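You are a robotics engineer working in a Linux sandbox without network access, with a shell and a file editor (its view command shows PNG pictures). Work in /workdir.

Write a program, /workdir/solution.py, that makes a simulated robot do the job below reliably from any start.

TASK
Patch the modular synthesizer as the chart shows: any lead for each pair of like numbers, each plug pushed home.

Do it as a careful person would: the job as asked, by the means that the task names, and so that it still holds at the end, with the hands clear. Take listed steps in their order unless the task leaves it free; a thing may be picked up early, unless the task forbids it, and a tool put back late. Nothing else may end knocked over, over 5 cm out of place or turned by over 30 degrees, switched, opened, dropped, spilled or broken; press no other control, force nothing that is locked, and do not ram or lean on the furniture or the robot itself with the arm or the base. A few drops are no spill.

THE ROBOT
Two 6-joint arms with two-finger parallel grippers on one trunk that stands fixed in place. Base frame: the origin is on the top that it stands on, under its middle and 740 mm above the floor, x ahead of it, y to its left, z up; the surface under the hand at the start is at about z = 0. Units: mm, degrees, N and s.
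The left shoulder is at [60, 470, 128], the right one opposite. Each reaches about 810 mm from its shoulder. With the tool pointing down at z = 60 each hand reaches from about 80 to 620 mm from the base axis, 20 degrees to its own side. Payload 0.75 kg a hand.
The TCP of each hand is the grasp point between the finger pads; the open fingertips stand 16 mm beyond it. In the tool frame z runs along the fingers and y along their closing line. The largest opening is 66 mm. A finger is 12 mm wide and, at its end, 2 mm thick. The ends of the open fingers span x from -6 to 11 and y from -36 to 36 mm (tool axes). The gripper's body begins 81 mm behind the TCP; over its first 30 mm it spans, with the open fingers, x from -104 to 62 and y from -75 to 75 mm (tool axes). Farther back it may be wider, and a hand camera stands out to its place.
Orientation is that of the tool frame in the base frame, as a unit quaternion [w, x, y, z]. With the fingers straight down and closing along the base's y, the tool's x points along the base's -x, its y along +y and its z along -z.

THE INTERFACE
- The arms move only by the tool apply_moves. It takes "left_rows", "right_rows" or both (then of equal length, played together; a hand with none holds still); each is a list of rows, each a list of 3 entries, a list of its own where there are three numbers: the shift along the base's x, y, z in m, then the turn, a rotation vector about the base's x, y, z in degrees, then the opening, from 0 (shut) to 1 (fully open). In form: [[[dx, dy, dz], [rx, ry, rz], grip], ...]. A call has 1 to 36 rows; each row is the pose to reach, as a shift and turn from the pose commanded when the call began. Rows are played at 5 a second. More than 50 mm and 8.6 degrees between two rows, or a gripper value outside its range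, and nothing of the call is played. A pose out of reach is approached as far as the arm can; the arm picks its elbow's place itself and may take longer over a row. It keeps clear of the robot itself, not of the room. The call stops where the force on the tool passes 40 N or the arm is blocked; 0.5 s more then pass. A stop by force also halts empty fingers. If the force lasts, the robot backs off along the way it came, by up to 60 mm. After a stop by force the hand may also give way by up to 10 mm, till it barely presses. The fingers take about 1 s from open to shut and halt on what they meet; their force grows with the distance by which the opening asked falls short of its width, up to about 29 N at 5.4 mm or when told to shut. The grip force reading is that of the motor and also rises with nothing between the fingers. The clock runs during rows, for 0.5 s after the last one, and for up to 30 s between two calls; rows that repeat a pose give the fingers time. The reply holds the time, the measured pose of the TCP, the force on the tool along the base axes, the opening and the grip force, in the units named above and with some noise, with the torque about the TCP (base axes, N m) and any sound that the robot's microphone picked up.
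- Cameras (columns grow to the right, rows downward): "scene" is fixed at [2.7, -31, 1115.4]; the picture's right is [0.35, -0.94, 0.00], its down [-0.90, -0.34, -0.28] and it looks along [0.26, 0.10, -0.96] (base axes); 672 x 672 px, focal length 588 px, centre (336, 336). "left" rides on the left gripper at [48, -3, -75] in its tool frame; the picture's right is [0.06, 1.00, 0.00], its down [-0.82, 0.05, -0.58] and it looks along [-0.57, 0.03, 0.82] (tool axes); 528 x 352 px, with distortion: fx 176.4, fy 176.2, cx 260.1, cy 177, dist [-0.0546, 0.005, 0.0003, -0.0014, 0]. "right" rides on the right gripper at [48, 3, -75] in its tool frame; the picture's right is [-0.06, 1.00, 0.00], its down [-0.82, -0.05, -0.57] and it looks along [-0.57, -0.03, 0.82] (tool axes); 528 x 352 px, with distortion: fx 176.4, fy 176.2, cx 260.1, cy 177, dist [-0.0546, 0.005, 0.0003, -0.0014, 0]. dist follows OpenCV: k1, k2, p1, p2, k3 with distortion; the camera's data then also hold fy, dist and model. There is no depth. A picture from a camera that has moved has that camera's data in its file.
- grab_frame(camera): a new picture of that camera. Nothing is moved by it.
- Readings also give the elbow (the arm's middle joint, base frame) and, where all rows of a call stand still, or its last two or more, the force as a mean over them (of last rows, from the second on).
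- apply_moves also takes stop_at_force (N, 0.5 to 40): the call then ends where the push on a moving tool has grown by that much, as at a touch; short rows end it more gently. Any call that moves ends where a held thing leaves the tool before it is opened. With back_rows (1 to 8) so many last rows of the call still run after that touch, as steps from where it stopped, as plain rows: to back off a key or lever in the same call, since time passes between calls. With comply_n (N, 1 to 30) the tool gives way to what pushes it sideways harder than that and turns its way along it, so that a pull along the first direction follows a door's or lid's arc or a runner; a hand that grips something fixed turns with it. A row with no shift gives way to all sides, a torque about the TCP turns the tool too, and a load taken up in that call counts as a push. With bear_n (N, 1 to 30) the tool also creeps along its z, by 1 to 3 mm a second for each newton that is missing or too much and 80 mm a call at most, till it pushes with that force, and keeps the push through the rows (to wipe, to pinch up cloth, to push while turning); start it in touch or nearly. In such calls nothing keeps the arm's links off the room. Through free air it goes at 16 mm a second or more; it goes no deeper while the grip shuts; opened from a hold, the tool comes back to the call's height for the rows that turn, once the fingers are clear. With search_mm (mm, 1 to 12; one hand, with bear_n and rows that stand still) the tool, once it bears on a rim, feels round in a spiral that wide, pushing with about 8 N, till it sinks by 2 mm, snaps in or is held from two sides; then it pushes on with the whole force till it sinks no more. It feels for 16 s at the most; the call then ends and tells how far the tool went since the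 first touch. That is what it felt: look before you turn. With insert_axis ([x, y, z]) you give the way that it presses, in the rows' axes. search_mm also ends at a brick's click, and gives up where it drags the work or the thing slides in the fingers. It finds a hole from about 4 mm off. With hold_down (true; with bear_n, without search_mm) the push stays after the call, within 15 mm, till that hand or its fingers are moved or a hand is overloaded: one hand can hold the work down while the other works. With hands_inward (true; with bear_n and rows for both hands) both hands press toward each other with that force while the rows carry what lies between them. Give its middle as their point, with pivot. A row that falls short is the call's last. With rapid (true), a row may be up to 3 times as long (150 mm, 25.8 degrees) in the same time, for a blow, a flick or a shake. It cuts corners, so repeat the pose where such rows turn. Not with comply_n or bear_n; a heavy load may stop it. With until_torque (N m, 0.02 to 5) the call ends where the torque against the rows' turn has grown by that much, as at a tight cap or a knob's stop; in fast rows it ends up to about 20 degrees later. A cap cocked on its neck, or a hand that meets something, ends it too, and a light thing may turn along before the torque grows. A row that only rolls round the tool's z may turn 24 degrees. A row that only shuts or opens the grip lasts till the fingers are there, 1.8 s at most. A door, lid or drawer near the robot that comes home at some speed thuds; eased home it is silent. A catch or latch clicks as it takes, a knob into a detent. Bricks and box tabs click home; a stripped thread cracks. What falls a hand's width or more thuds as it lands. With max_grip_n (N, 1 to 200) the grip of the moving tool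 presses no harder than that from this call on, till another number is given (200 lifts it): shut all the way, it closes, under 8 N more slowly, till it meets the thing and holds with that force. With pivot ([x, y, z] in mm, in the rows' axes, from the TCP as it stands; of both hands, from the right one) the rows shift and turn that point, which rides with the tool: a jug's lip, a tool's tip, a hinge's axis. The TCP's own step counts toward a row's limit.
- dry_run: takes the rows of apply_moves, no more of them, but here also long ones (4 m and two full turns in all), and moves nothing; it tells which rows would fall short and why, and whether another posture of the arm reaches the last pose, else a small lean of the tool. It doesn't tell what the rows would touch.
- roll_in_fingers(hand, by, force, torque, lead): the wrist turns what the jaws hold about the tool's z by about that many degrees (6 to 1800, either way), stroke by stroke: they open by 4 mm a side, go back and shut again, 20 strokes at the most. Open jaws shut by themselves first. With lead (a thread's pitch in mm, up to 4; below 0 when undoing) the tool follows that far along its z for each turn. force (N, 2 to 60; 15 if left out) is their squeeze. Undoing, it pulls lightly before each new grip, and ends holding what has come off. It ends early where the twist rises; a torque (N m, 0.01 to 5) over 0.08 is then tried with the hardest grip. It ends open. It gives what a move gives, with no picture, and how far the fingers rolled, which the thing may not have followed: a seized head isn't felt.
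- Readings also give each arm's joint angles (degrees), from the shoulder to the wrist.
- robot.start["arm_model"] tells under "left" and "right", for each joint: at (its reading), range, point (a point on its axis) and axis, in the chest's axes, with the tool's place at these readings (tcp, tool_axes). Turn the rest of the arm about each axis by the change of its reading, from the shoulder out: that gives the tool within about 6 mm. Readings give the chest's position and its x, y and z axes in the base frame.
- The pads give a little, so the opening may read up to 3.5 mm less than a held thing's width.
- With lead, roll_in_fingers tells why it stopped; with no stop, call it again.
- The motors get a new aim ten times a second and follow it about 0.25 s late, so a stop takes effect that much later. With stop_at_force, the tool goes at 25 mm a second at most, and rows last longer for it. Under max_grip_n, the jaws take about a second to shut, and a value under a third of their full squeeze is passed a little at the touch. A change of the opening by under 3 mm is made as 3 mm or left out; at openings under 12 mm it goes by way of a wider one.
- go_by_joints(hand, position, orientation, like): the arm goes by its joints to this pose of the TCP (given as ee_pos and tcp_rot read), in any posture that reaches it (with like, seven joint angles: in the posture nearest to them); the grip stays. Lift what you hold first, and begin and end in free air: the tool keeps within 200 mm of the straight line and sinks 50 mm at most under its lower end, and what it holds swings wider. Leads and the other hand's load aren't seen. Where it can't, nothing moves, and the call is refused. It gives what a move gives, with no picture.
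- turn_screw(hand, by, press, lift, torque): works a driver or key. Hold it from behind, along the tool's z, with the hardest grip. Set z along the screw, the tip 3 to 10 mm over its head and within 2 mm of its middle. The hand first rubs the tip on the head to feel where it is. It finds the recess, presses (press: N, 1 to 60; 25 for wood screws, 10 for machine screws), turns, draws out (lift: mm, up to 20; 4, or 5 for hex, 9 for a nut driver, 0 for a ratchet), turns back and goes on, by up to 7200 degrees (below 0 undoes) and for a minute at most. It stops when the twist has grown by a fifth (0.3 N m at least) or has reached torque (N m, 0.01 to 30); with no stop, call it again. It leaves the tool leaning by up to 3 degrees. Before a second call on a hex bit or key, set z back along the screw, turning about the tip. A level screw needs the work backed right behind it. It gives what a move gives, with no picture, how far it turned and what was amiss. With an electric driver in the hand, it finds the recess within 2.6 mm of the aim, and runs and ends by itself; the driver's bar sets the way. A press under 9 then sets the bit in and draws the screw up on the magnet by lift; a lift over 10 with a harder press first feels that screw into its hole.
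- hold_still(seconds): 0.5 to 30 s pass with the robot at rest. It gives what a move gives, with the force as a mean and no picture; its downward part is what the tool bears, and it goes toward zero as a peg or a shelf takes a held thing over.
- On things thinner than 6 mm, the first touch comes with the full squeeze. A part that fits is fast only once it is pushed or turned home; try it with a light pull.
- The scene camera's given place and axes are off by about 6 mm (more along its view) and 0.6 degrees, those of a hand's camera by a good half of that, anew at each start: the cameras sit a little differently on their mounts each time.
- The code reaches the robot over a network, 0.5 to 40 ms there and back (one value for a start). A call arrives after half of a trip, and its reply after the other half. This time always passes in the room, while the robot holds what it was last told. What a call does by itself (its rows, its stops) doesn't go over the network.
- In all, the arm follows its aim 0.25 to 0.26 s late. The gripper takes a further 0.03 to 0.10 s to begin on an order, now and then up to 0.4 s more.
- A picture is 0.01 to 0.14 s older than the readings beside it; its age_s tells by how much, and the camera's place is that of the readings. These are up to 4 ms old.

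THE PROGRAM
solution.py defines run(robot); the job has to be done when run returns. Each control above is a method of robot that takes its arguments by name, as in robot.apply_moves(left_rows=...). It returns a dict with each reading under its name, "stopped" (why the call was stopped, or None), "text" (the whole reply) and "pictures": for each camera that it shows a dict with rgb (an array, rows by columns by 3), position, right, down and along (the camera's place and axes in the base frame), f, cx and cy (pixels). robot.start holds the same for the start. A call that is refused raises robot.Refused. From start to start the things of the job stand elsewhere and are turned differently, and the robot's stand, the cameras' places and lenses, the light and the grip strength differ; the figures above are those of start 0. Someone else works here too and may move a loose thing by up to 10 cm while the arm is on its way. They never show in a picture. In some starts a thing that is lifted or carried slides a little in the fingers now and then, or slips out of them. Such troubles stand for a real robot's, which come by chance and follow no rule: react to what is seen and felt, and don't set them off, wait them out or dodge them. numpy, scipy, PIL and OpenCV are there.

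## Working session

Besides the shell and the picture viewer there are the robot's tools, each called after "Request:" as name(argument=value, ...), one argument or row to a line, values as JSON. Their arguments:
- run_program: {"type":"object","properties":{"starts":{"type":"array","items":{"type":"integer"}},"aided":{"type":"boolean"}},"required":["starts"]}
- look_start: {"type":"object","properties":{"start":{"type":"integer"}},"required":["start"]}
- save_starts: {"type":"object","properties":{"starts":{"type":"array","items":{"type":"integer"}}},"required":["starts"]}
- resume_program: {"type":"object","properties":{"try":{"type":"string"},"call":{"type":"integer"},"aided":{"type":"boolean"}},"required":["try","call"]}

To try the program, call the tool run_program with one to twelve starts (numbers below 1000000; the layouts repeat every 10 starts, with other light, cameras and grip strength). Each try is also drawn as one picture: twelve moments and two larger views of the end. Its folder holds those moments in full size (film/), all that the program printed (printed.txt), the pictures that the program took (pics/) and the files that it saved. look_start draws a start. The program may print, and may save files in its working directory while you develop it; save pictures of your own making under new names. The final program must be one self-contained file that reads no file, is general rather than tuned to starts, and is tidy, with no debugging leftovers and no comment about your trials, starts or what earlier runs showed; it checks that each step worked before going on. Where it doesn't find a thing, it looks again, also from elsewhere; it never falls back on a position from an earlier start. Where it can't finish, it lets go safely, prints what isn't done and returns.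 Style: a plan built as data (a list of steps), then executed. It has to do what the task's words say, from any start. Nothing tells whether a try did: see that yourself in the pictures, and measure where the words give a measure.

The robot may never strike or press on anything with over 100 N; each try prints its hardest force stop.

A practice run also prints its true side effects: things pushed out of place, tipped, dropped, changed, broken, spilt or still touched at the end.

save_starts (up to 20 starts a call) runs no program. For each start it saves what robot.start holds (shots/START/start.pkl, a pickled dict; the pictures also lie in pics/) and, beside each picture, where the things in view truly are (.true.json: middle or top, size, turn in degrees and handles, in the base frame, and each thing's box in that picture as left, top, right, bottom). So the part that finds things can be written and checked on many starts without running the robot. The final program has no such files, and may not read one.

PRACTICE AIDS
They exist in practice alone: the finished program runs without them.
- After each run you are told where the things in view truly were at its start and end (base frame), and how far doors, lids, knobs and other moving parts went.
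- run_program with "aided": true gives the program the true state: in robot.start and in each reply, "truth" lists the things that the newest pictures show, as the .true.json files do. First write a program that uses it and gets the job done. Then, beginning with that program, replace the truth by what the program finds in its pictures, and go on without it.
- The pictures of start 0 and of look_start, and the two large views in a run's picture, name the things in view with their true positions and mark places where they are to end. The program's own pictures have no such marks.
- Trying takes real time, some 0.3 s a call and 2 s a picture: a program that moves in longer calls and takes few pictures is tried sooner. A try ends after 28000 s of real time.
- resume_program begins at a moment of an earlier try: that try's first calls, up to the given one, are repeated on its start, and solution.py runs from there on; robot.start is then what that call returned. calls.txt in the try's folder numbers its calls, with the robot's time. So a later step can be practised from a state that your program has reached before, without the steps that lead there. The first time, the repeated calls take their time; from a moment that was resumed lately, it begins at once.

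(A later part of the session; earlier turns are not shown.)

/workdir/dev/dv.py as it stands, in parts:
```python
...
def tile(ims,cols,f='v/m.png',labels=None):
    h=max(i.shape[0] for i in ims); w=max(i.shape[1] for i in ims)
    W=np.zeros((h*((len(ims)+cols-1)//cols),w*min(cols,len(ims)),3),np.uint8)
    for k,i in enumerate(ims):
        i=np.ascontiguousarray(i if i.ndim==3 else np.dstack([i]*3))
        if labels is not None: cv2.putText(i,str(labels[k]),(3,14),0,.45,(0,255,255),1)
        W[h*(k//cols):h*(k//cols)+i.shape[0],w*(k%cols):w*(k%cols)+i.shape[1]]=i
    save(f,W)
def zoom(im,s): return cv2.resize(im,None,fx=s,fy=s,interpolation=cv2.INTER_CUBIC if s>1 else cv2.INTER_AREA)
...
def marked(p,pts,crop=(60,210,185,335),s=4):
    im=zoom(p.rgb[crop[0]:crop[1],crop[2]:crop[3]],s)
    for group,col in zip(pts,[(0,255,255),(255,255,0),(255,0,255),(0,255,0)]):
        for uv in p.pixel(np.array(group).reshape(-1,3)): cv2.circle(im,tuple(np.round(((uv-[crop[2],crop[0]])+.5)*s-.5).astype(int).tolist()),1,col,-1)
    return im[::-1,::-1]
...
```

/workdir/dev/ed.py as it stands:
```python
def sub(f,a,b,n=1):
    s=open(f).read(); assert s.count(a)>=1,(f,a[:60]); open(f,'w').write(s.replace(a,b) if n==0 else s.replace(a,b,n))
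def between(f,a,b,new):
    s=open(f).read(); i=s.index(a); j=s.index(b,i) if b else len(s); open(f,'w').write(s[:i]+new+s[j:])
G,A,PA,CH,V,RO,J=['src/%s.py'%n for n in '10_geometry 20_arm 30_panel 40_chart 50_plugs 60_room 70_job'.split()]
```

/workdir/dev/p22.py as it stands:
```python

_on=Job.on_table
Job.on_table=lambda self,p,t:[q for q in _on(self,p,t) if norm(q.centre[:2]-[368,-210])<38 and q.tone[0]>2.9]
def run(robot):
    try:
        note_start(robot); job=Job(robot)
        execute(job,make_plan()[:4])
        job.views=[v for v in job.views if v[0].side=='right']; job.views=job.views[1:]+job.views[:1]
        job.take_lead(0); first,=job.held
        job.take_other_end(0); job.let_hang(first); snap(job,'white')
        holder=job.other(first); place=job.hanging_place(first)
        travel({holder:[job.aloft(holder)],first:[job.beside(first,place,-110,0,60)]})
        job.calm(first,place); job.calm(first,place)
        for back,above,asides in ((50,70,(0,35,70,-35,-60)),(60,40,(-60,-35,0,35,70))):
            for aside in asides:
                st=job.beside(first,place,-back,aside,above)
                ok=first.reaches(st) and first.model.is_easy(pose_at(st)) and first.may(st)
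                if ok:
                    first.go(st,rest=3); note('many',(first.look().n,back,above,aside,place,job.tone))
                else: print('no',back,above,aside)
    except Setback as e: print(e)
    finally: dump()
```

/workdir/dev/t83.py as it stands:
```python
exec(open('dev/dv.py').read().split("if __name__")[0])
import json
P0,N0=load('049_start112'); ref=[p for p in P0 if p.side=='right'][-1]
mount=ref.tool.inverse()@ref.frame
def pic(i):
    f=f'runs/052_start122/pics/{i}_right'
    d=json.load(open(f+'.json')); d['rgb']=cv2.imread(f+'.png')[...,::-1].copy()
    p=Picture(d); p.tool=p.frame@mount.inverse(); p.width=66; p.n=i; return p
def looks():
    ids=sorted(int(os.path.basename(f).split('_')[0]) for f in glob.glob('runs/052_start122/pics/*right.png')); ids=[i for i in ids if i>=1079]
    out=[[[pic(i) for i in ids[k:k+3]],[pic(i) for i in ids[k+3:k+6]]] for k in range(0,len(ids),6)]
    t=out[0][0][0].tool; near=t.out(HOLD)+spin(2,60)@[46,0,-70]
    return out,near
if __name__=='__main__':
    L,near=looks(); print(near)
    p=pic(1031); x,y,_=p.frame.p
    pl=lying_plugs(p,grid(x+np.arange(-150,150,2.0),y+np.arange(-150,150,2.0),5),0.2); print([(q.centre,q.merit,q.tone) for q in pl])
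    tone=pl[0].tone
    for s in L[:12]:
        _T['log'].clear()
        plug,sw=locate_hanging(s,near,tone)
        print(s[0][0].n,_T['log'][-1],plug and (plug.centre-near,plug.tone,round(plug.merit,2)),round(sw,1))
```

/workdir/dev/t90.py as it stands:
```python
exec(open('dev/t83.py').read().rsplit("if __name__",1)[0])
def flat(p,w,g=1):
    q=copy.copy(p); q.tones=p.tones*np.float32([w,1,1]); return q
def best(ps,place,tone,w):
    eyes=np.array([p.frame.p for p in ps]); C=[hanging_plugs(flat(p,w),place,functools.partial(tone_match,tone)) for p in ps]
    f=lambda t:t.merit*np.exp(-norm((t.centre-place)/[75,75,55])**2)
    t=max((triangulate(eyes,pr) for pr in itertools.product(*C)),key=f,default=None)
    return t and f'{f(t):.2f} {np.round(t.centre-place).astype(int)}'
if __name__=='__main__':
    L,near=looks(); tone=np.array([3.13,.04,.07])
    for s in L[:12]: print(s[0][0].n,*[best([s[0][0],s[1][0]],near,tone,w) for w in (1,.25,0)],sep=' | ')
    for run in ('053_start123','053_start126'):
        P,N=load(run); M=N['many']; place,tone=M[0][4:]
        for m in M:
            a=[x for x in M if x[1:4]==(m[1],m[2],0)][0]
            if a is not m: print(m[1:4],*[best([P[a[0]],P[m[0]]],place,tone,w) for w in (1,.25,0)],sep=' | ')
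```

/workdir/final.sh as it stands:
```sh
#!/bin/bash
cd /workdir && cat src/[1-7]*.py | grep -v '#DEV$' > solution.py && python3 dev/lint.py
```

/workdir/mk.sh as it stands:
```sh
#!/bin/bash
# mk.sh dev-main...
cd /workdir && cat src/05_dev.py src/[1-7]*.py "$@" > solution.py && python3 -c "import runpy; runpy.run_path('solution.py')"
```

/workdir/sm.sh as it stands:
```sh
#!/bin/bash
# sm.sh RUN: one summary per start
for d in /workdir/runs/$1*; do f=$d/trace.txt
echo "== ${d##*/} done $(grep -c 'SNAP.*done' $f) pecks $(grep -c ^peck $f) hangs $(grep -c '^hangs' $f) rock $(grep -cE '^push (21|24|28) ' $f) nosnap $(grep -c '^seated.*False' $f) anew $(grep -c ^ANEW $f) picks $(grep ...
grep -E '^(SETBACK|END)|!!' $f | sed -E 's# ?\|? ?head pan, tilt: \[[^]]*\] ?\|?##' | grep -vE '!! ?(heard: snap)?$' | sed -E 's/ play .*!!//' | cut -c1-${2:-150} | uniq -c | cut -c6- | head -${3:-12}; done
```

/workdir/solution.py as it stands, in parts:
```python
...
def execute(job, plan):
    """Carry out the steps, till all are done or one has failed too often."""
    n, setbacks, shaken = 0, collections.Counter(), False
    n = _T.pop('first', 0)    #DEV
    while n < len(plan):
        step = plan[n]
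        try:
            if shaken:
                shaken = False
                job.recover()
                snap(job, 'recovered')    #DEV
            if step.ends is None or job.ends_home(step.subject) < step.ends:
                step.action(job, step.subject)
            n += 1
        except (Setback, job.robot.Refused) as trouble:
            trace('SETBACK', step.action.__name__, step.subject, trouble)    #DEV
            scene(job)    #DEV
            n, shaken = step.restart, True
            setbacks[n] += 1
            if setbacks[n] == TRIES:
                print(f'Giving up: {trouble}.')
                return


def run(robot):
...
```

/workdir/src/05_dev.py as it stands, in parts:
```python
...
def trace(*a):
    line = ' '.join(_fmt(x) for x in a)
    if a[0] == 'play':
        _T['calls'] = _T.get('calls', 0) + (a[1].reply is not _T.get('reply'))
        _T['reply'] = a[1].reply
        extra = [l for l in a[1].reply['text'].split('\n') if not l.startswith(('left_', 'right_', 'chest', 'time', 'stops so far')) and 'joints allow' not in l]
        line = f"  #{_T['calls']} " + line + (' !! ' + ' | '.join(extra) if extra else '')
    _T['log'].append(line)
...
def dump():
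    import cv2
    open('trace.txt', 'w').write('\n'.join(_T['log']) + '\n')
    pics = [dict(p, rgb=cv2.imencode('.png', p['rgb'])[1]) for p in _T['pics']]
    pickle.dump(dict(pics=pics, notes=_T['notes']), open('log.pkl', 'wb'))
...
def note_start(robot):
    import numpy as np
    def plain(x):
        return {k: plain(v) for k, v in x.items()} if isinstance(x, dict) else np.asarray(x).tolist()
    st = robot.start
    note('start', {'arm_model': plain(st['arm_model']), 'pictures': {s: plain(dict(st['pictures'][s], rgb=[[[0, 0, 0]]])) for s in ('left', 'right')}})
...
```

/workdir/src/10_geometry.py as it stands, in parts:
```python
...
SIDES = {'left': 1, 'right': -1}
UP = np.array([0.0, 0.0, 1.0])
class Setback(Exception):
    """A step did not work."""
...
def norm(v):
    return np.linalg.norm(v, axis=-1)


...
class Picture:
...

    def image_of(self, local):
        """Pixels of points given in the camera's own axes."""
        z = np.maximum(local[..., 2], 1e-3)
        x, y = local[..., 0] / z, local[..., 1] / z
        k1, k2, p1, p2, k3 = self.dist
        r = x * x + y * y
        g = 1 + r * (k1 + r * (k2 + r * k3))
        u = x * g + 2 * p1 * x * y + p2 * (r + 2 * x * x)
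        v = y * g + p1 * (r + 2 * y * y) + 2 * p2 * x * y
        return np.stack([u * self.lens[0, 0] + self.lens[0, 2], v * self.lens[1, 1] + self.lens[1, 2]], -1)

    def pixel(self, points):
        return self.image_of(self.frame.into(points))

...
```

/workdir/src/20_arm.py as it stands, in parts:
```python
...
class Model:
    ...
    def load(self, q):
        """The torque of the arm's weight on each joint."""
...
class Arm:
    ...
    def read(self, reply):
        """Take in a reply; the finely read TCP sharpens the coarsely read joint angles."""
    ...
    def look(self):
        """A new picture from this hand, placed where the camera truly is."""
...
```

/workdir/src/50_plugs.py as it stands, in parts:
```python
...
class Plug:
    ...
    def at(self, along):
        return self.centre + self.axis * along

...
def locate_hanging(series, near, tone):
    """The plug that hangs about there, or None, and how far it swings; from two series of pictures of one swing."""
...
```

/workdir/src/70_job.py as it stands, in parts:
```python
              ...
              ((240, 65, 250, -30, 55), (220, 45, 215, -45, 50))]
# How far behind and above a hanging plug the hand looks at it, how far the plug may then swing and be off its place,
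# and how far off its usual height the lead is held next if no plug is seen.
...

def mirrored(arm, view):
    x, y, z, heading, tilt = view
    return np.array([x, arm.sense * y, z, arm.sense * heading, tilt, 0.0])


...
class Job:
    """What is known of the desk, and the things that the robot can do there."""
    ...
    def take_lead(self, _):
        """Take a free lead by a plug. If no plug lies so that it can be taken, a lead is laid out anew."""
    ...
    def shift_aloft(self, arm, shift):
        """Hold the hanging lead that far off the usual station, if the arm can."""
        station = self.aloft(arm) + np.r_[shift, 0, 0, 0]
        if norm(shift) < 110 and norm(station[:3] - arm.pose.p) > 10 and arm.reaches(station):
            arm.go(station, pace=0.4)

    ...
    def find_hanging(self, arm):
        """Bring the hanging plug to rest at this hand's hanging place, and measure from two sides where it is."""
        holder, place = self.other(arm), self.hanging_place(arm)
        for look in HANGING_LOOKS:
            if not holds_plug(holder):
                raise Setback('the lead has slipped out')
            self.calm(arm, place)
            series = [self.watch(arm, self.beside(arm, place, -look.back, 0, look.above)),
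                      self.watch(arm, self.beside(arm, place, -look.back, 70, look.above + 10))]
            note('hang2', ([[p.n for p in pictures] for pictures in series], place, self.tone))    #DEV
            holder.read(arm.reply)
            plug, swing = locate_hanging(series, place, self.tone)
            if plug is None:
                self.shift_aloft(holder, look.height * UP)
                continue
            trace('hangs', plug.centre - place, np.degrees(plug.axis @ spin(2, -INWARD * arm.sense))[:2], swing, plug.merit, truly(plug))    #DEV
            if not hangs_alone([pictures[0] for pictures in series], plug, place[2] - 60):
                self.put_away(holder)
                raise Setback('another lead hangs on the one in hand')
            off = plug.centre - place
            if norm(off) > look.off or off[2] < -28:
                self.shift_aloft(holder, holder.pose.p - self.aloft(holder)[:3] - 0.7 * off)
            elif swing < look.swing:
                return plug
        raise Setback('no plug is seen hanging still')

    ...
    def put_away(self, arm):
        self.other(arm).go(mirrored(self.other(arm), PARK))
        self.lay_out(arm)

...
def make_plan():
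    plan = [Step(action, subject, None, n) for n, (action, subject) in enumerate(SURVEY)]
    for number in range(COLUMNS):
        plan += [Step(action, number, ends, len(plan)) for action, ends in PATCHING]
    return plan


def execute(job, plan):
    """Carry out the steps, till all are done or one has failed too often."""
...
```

Request:
run_program(
  starts=[122],
)

```text
start 122: the program ran to its end; ended at 197 s after 127 calls; force stops 0; side effects: wj white lead is still touched; picture: runs/055_start122/film.png
truly, at the start (base frame, mm): red patch lead middle [214.0, 218.0, 2.0]; red plug middle [186.0, 123.0, 5.0], turned 67.0 degrees; red plug middle [215.0, 107.0, 5.0], turned 116.0 degrees; orange patch lead middle [249.0, 351.0, 2.0]; orange plug middle [233.0, 242.0, 5.0], turned 6.0 degrees; orange plug middle [266.0, 242.0, 5.0], turned 38.0 degrees; yellow patch lead middle [328.0, 351.0, 2.0]; yellow plug middle [324.0, 241.0, 5.0], turned 21.0 degrees; yellow plug middle [357.0, 245.0, 5.0], turned 36.0 degrees; green patch lead middle [397.0, 396.0, 2.0]; green plug middle [400.0, 286.0, 5.0], turned 169.0 degrees; green plug middle [433.0, 292.0, 5.0], turned 172.0 degrees; blue patch lead middle [514.0, 391.0, 2.0]; blue plug middle [518.0, 282.0, 5.0], turned 96.0 degrees; blue plug middle [550.0, 288.0, 5.0], turned 36.0 degrees; purple patch lead middle [266.0, -293.0, 2.0]
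truly, at the end (base frame, mm): red patch lead middle [214.0, 218.0, 2.0]; red plug middle [186.0, 123.0, 5.0], turned 67.0 degrees; red plug middle [215.0, 107.0, 5.0], turned 116.0 degrees; orange patch lead middle [249.0, 351.0, 2.0]; orange plug middle [233.0, 242.0, 5.0], turned 6.0 degrees; yellow patch lead middle [328.0, 351.0, 2.0]; yellow plug middle [324.0, 241.0, 5.0], turned 21.0 degrees; blue patch lead middle [514.0, 391.0, 2.0]; purple patch lead middle [266.0, -293.0, 2.0]; purple plug middle [205.0, -201.0, 5.0], turned 37.0 degrees; purple plug middle [236.0, -187.0, 5.0], turned 119.0 degrees; pink patch lead middle [156.0, -81.0, 268.0]; pink plug middle [160.0, -82.0, 122.0], turned 84.0 degrees; pink plug middle [108.0, -76.0, 217.0], turned 85.0 degrees; white patch lead middle [166.0, -68.0, 353.0]; white plug middle [136.0, -93.0, 451.0], turned -132.0 degrees
no plug is seen hanging still
```

```bash
cd /workdir && cat > dev/t91.py <<'E'
exec(open('dev/t90.py').read().rsplit("if __name__",1)[0])
ims=[];lab=[]
for run in sys.argv[1:]:
    P,N=load(run); M=N['many']; place,tone=M[0][4:]; print(tone)
    for m in M:
        a=[x for x in M if x[1:4]==(m[1],m[2],0)][0]
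        if a is not m: print(m[1:4],*[best([P[a[0]],P[m[0]]],place,tone,w) for w in (1,.25)],sep=' | ')
        p=P[m[0]]; u,v=p.pixel(place).astype(int); im=np.pad(p.rgb,((120,120),(120,120),(0,0)))[v+120-35:v+120+75,u+120-45:u+120+45]
        ims.append(zoom(im[::-1,::-1],1.9)); lab.append(f'{m[2]} {m[3]}')
tile(ims,9,labels=lab)
E
python3 dev/t91.py 055_start122
```

```text
Traceback (most recent call last):
  File "/workdir/dev/t91.py", line 4, in <module>
    P,N=load(run); M=N['many']; place,tone=M[0][4:]; print(tone)
                     ~^^^^^^^^
KeyError: 'many'
```

View /workdir/v/m.png

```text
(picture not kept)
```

```bash
cd /workdir && grep -E '^(hanging|hangs|alone|shut|pick)' runs/055_start122/trace.txt | cut -c1-110; python3 - <<'E'
s=open('dev/p22.py').read()
s=s.replace("Job.on_table=lambda self,p,t:[q for q in _on(self,p,t) if norm(q.centre[:2]-[368,-210])<38 and q.tone[0]>2.9]","""WHITE=lambda q: norm(q.centre[:2]-[368,-210])<38 and q.tone[0]>2.9
WANT=[lambda q: not WHITE(q) and 255<q.centre[0]<340]
Job.on_table=lambda self,p,t:[q for q in _on(self,p,t) if WANT[0](q)]""")
s=s.replace("        job.take_lead(0); first","        execute(job,[s._replace(restart=0) for s in make_plan()[4:11]]); WANT[0]=WHITE\n        job.take_lead(0); first")
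open('dev/p22.py','w').write(s)
E
./mk.sh dev/p22.py
```

```text
pick 0.78 [354.13, -205.94, 5.67] [356.8, -204.77, 5.67] [-97.74, -38.0, 0.0]
shut 9.20
hanging 0.10 0.32 0.30
hangs [-3.57, -31.54, -32.85] [-1.76, 0.0] 1.36 0.21 
alone 0.10
hanging 0.12 0.24 0.31
hangs [-3.53, -32.9, -32.63] [-0.29, -0.65] 0.53 0.22 
alone 0.09
hanging 0.15 0.25 0.33
hangs [-3.49, -32.48, -32.84] [-2.68, 0.26] 0.47 0.25 
alone 0.13
hanging 0.13 0.31 0.29
hangs [-3.75, -31.51, -32.79] [-0.89, -0.08] 0.52 0.23 
alone 0.03
hanging 0.14 0.28 0.28
hangs [-3.67, -31.02, -31.89] [-2.55, 0.14] 0.81 0.23 
alone 0.00
hanging 0.16 0.29 0.31
hangs [-3.55, -32.13, -32.41] [-2.31, 0.28] 0.70 0.27 
alone 0.19
```

Request:
run_program(
  starts=[122],
)

```text
start 122: the program ran to its end; ended at 274 s after 208 calls; force stops 0; side effects: wj white lead is still touched; picture: runs/056_start122/film.png
truly, at the start (base frame, mm): red patch lead middle [214.0, 218.0, 2.0]; red plug middle [186.0, 123.0, 5.0], turned 67.0 degrees; red plug middle [215.0, 107.0, 5.0], turned 116.0 degrees; orange patch lead middle [249.0, 351.0, 2.0]; orange plug middle [233.0, 242.0, 5.0], turned 6.0 degrees; orange plug middle [266.0, 242.0, 5.0], turned 38.0 degrees; yellow patch lead middle [328.0, 351.0, 2.0]; yellow plug middle [324.0, 241.0, 5.0], turned 21.0 degrees; yellow plug middle [357.0, 245.0, 5.0], turned 36.0 degrees; green patch lead middle [397.0, 396.0, 2.0]; green plug middle [400.0, 286.0, 5.0], turned 169.0 degrees; green plug middle [433.0, 292.0, 5.0], turned 172.0 degrees; blue patch lead middle [514.0, 391.0, 2.0]; blue plug middle [518.0, 282.0, 5.0], turned 96.0 degrees; blue plug middle [550.0, 288.0, 5.0], turned 36.0 degrees; purple patch lead middle [266.0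, -293.0, 2.0]
truly, at the end (base frame, mm): red patch lead middle [214.0, 218.0, 2.0]; red plug middle [186.0, 123.0, 5.0], turned 67.0 degrees; red plug middle [215.0, 107.0, 5.0], turned 116.0 degrees; orange patch lead middle [249.0, 351.0, 2.0]; orange plug middle [233.0, 242.0, 5.0], turned 6.0 degrees; orange plug middle [266.0, 242.0, 5.0], turned 38.0 degrees; yellow patch lead middle [328.0, 351.0, 2.0]; green patch lead middle [397.0, 396.0, 2.0]; green plug middle [400.0, 286.0, 5.0], turned 169.0 degrees; green plug middle [433.0, 292.0, 5.0], turned 172.0 degrees; blue patch lead middle [514.0, 391.0, 2.0]; purple patch lead middle [266.0, -293.0, 2.0]; purple plug middle [205.0, -201.0, 5.0], turned 37.0 degrees; purple plug middle [236.0, -187.0, 5.0], turned 124.0 degrees; pink patch lead middle [392.0, 51.0, 100.0]; pink plug middle [328.0, 28.0, 61.0], turned 5.0 degrees
no 60 40 70
```

```bash
cd /workdir && rm -f v/m.png; python3 dev/t91.py 056_start122
```

```text
[3.09 0.03 0.05]
(50, 70, 35) | 0.24 [-3  9 17] | 0.28 [-4  5 18]
(50, 70, 70) | 0.19 [-5  5 18] | 0.22 [-5  4 19]
(50, 70, -35) | 0.26 [-6  3 19] | 0.35 [-5  3 19]
(50, 70, -60) | 0.23 [-6  3 19] | 0.36 [-5  4 19]
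(60, 40, -60) | 0.00 [-65 -42  47] | 0.00 [ 27 -54   7]
(60, 40, -35) | 0.17 [-7  1 20] | 0.14 [-7  1 20]
(60, 40, 35) | 0.20 [-5  4 18] | 0.09 [-1 14 17]
```

View /workdir/v/m.png

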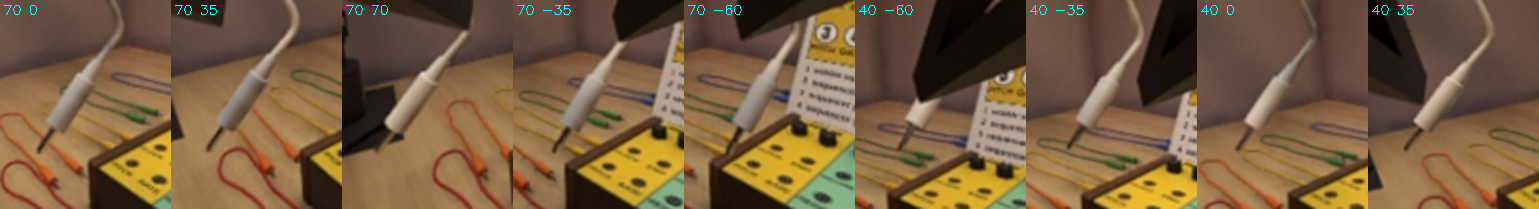

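```bash
cd /workdir && python3 - <<'E'
exec(open('dev/ed.py').read())
sub(G,'''    def image_of(self, local):''','''    def unshaded(self):
        """The picture with light and shade toned down."""
        other = copy.copy(self)
        other.tones = self.tones * np.float32([0.25, 1, 1])
        return other

    def image_of(self, local):''')
between(J,'# How far behind and above a hanging plug','''

def mirrored''','''# How far behind and above a hanging plug the hand looks at it, how far aside it goes for a second view, how far the
# plug may swing and be off its place, and how far off its usual height the lead is held next if no plug is seen.
Look = collections.namedtuple('Look', 'back above aside swing off height')
HANGING_LOOKS = [Look(46, 70, 70, 3, 28, 0), Look(56, 70, 70, 3, 40, -35), Look(50, 75, 70, 4, 55, -65),
                 Look(56, 60, 70, 5, 55, 25), Look(72, 55, 70, 6, 60, 0), Look(50, 70, -45, 6, 60, 0)]
''')
sub(J,'-look.back, 70, look.above + 10','-look.back, look.aside, look.above + 10')
sub(J,'''            if plug is None:
                self.shift_aloft(holder, look.height * UP)''','''            if plug is None:
                plug, swing = locate_hanging([[p.unshaded() for p in pictures] for pictures in series], place, self.tone)
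            if plug is None:
                self.shift_aloft(holder, look.height * UP)''')
sub(J,'''                self.put_away(holder)
                raise Setback('another lead hangs on the one in hand')
''','''                break
''')
sub(J,'''        raise Setback('no plug is seen hanging still')''','''        self.put_away(holder)
        raise Setback('no plug is seen hanging still and by itself')''')
sub(J,'''        """Bring the hanging plug to rest at this hand's hanging place, and measure from two sides where it is."""''','''        """Bring the hanging plug to rest at this hand's hanging place, and measure from two sides where it is.

        If that fails, or another lead hangs on this one, the lead is laid down, to be taken anew.
        """''')
sub(J,'''                plug, swing = locate_hanging([[p.unshaded() for p in pictures] for pictures in series], place, self.tone)''','''                unshaded = [[picture.unshaded() for picture in pictures] for pictures in series]
                plug, swing = locate_hanging(unshaded, place, self.tone)''')
E
cat > dev/t92.py <<'E'
exec(open('dev/dv.py').read().split("if __name__")[0])
ims=[];lab=[];n=0
for d in sorted(glob.glob('runs/04[7-9]_*')):
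    run=d[5:]; W=[l.split()[1:] for l in open(d+'/trace.txt') if l.startswith('hanging')]
    bad=[k for k,w in enumerate(W) if not w or float(w[0])<0.08]
    if not bad: continue
    P,N=load(run)
    for k in bad:
        ids,place,tone=N['hang2'][k]; n+=1
        plug,sw=locate_hanging([[P[i].unshaded() for i in s] for s in ids],place,tone)
        if plug:
            print(run,ids[0][0],plug.centre-place,round(sw,1),round(plug.merit,2),tone)
            for s in ids:
                p=P[s[0]]; u,v=np.maximum(p.pixel(plug.centre).astype(int),45); ims.append(marked(p,[[plug.at(t) for t in (-13,0,13,27)]],(v-45,v+45,u-45,u+45),2)); lab.append(f'{run[9:]} {s[0]}')
print(n); ims and tile(ims,8,labels=lab)
E
rm -f v/m.png; python3 dev/t92.py
```

```text
048_start101 128 [ -8.05   1.04 -29.07] inf 0.19 [2.88 0.4  0.68]
048_start104 59 [-11.68  -2.65 -35.3 ] inf 0.38 [ 2.84  0.23 -0.29]
31
```

View /workdir/v/m.png

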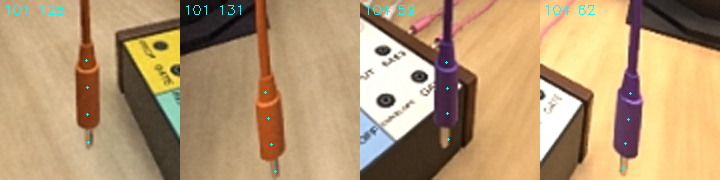

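```bash
cd /workdir && cat > dev/p23.py <<'E'

_loc=locate_hanging; BLIND=[0]
def locate_hanging(series,near,tone):
    if BLIND[0]<=0: return _loc(series,near,tone)
    BLIND[0]-=1
    if BLIND[0]==1:
        plug,swing=_loc(series,near,tone); print('last look',plug and np.round(plug.centre-near),swing)
    return None,np.inf
def run(robot):
    try:
        note_start(robot); job=Job(robot); plan=make_plan()
        execute(job,plan[:4])
        for k,side in enumerate(SIDES):
            job.views.sort(key=lambda v:v[0].side!=side); BLIND[0]=12
            execute(job,[s._replace(restart=0) for s in plan[4+7*k:11+7*k]]); print(side,job.plugged)
    finally: dump()
E
./mk.sh dev/p23.py
```

```text
(no output)
```

Request:
run_program(
  starts=[122,128],
)

```text
start 122: the program ran to its end; ended at 574 s after 422 calls; force stops 0; side effects: none; picture: runs/057_start122/film.png
truly, at the start (base frame, mm): red patch lead middle [214.0, 218.0, 2.0]; red plug middle [186.0, 123.0, 5.0], turned 67.0 degrees; red plug middle [215.0, 107.0, 5.0], turned 116.0 degrees; orange patch lead middle [249.0, 351.0, 2.0]; orange plug middle [233.0, 242.0, 5.0], turned 6.0 degrees; orange plug middle [266.0, 242.0, 5.0], turned 38.0 degrees; yellow patch lead middle [328.0, 351.0, 2.0]; yellow plug middle [324.0, 241.0, 5.0], turned 21.0 degrees; yellow plug middle [357.0, 245.0, 5.0], turned 36.0 degrees; green patch lead middle [397.0, 396.0, 2.0]; green plug middle [400.0, 286.0, 5.0], turned 169.0 degrees; green plug middle [433.0, 292.0, 5.0], turned 172.0 degrees; blue patch lead middle [514.0, 391.0, 2.0]; blue plug middle [518.0, 282.0, 5.0], turned 96.0 degrees; blue plug middle [550.0, 288.0, 5.0], turned 36.0 degrees; purple patch lead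 middle [266.0, -293.0, 2.0]
truly, at the end (base frame, mm): red patch lead middle [508.0, 387.0, 13.0]; red plug middle [455.0, 338.0, 6.0], turned -137.0 degrees; red plug middle [392.0, 381.0, 5.0], turned -47.0 degrees; orange patch lead middle [249.0, 351.0, 2.0]; orange plug middle [233.0, 242.0, 5.0], turned 32.0 degrees; yellow patch lead middle [391.0, 54.0, 93.0]; yellow plug middle [325.0, 60.0, 61.0], turned -174.0 degrees; yellow plug middle [328.0, 28.0, 61.0], turned -127.0 degrees; green patch lead middle [396.0, 396.0, 2.0]; green plug middle [400.0, 286.0, 5.0], turned -172.0 degrees; green plug middle [433.0, 292.0, 5.0], turned 160.0 degrees; blue patch lead middle [514.0, 391.0, 2.0]; purple patch lead middle [266.0, -293.0, 2.0]; purple plug middle [205.0, -201.0, 5.0], turned 37.0 degrees; purple plug middle [236.0, -187.0, 5.0], turned 122.0 degrees; pink patch lead middle [504.0, -310.0, 21.0]
last look [12.  7.  7.] 0.14115278527967068
left {3: True, 4: True}
last look [-5. -2.  4.] 0.324828541352266
right {3: True, 4: True, 6: True, 5: True}

start 128: the program ran to its end; ended at 564 s after 415 calls; force stops 0; side effects: none; picture: runs/057_start128/film.png
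truly, at the start (base frame, mm): red patch lead middle [213.0, 331.0, -7.0]; red plug middle [138.0, 251.0, -4.0], turned 118.0 degrees; red plug middle [165.0, 232.0, -4.0], turned -12.0 degrees; orange patch lead middle [362.0, 405.0, -7.0]; orange plug middle [317.0, 304.0, -4.0], turned -1.0 degrees; orange plug middle [349.0, 296.0, -4.0], turned 14.0 degrees; yellow patch lead middle [416.0, 390.0, -7.0]; yellow plug middle [389.0, 284.0, -4.0], turned 9.0 degrees; yellow plug middle [422.0, 281.0, -4.0], turned 24.0 degrees; green patch lead middle [497.0, 271.0, -7.0]; green plug middle [414.0, 198.0, -4.0], turned 119.0 degrees; green plug middle [439.0, 177.0, -4.0], turned 122.0 degrees; blue patch lead middle [603.0, 383.0, -7.0]; blue plug middle [585.0, 274.0, -4.0], turned 85.0 degrees; blue plug middle [618.0, 274.0, -4.0], turned 25.0 degrees; purple patch lead middle [100.0, -256.0, -7.0]
truly, at the end (base frame, mm): red patch lead middle [530.0, 281.0, -1.0]; red plug middle [518.0, 344.0, -4.0], turned 119.0 degrees; red plug middle [414.0, 340.0, -3.0], turned 70.0 degrees; orange patch lead middle [334.0, 68.0, 83.0]; orange plug middle [271.0, 89.0, 52.0], turned 173.0 degrees; orange plug middle [266.0, 58.0, 52.0], turned -140.0 degrees; yellow patch lead middle [417.0, 390.0, -7.0]; yellow plug middle [389.0, 284.0, -4.0], turned 171.0 degrees; yellow plug middle [422.0, 281.0, -4.0], turned -6.0 degrees; green patch lead middle [497.0, 271.0, -7.0]; green plug middle [414.0, 198.0, -4.0], turned 109.0 degrees; green plug middle [439.0, 177.0, -4.0], turned 122.0 degrees; blue patch lead middle [604.0, 383.0, -7.0]; blue plug middle [595.0, 275.0, -4.0], turned 13.0 degrees; purple patch lead middle [100.0, -256.0, -7.0]; purple plug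 middle [108.0, -146.0, -4.0], turned -3.0 degrees
last look [-11.  -1.   2.] 0.546277508877495
left {3: True, 4: True}
last look [-6. -1. -2.] 0.10455815547713364
right {3: True, 4: True, 6: True, 5: True}
```

```bash
cd /workdir && ./sm.sh 057 170 10
```

```text
== 057_start122 done 2 pecks 4 hangs 2 rock 5 nosnap 0 anew 0 picks 4 noway 0
 1 SETBACK take_other_end 0 no plug is seen hanging still and by itself
 1 SETBACK take_other_end 1 no plug is seen hanging still and by itself
== 057_start128 done 2 pecks 4 hangs 2 rock 4 nosnap 0 anew 0 picks 4 noway 0
 1 SETBACK take_other_end 0 no plug is seen hanging still and by itself
 1 SETBACK take_other_end 1 no plug is seen hanging still and by itself
```

```bash
cd /workdir && python3 - <<'E'
exec(open('dev/ed.py').read())
sub(J,'''                print(f'Giving up: {trouble}.')
                return
''','''                print(f'Giving up: {trouble}.')
                return
            print(f'Trying again: {trouble}.')
''')
E
cp -r src src_ctx10c; ./final.sh | grep -v 'undefined top'; grep -cE 'DEV|trace\(|note\(|_T\b|snap\(|open\(|scene\(' solution.py; cp solution.py sol_058.py; diff sol_052.py solution.py | grep -c '^[<>]'
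```

```text
unused globals ['run']
unused methods []
unused attrs set()
1756 lines; long: []
0
33
```

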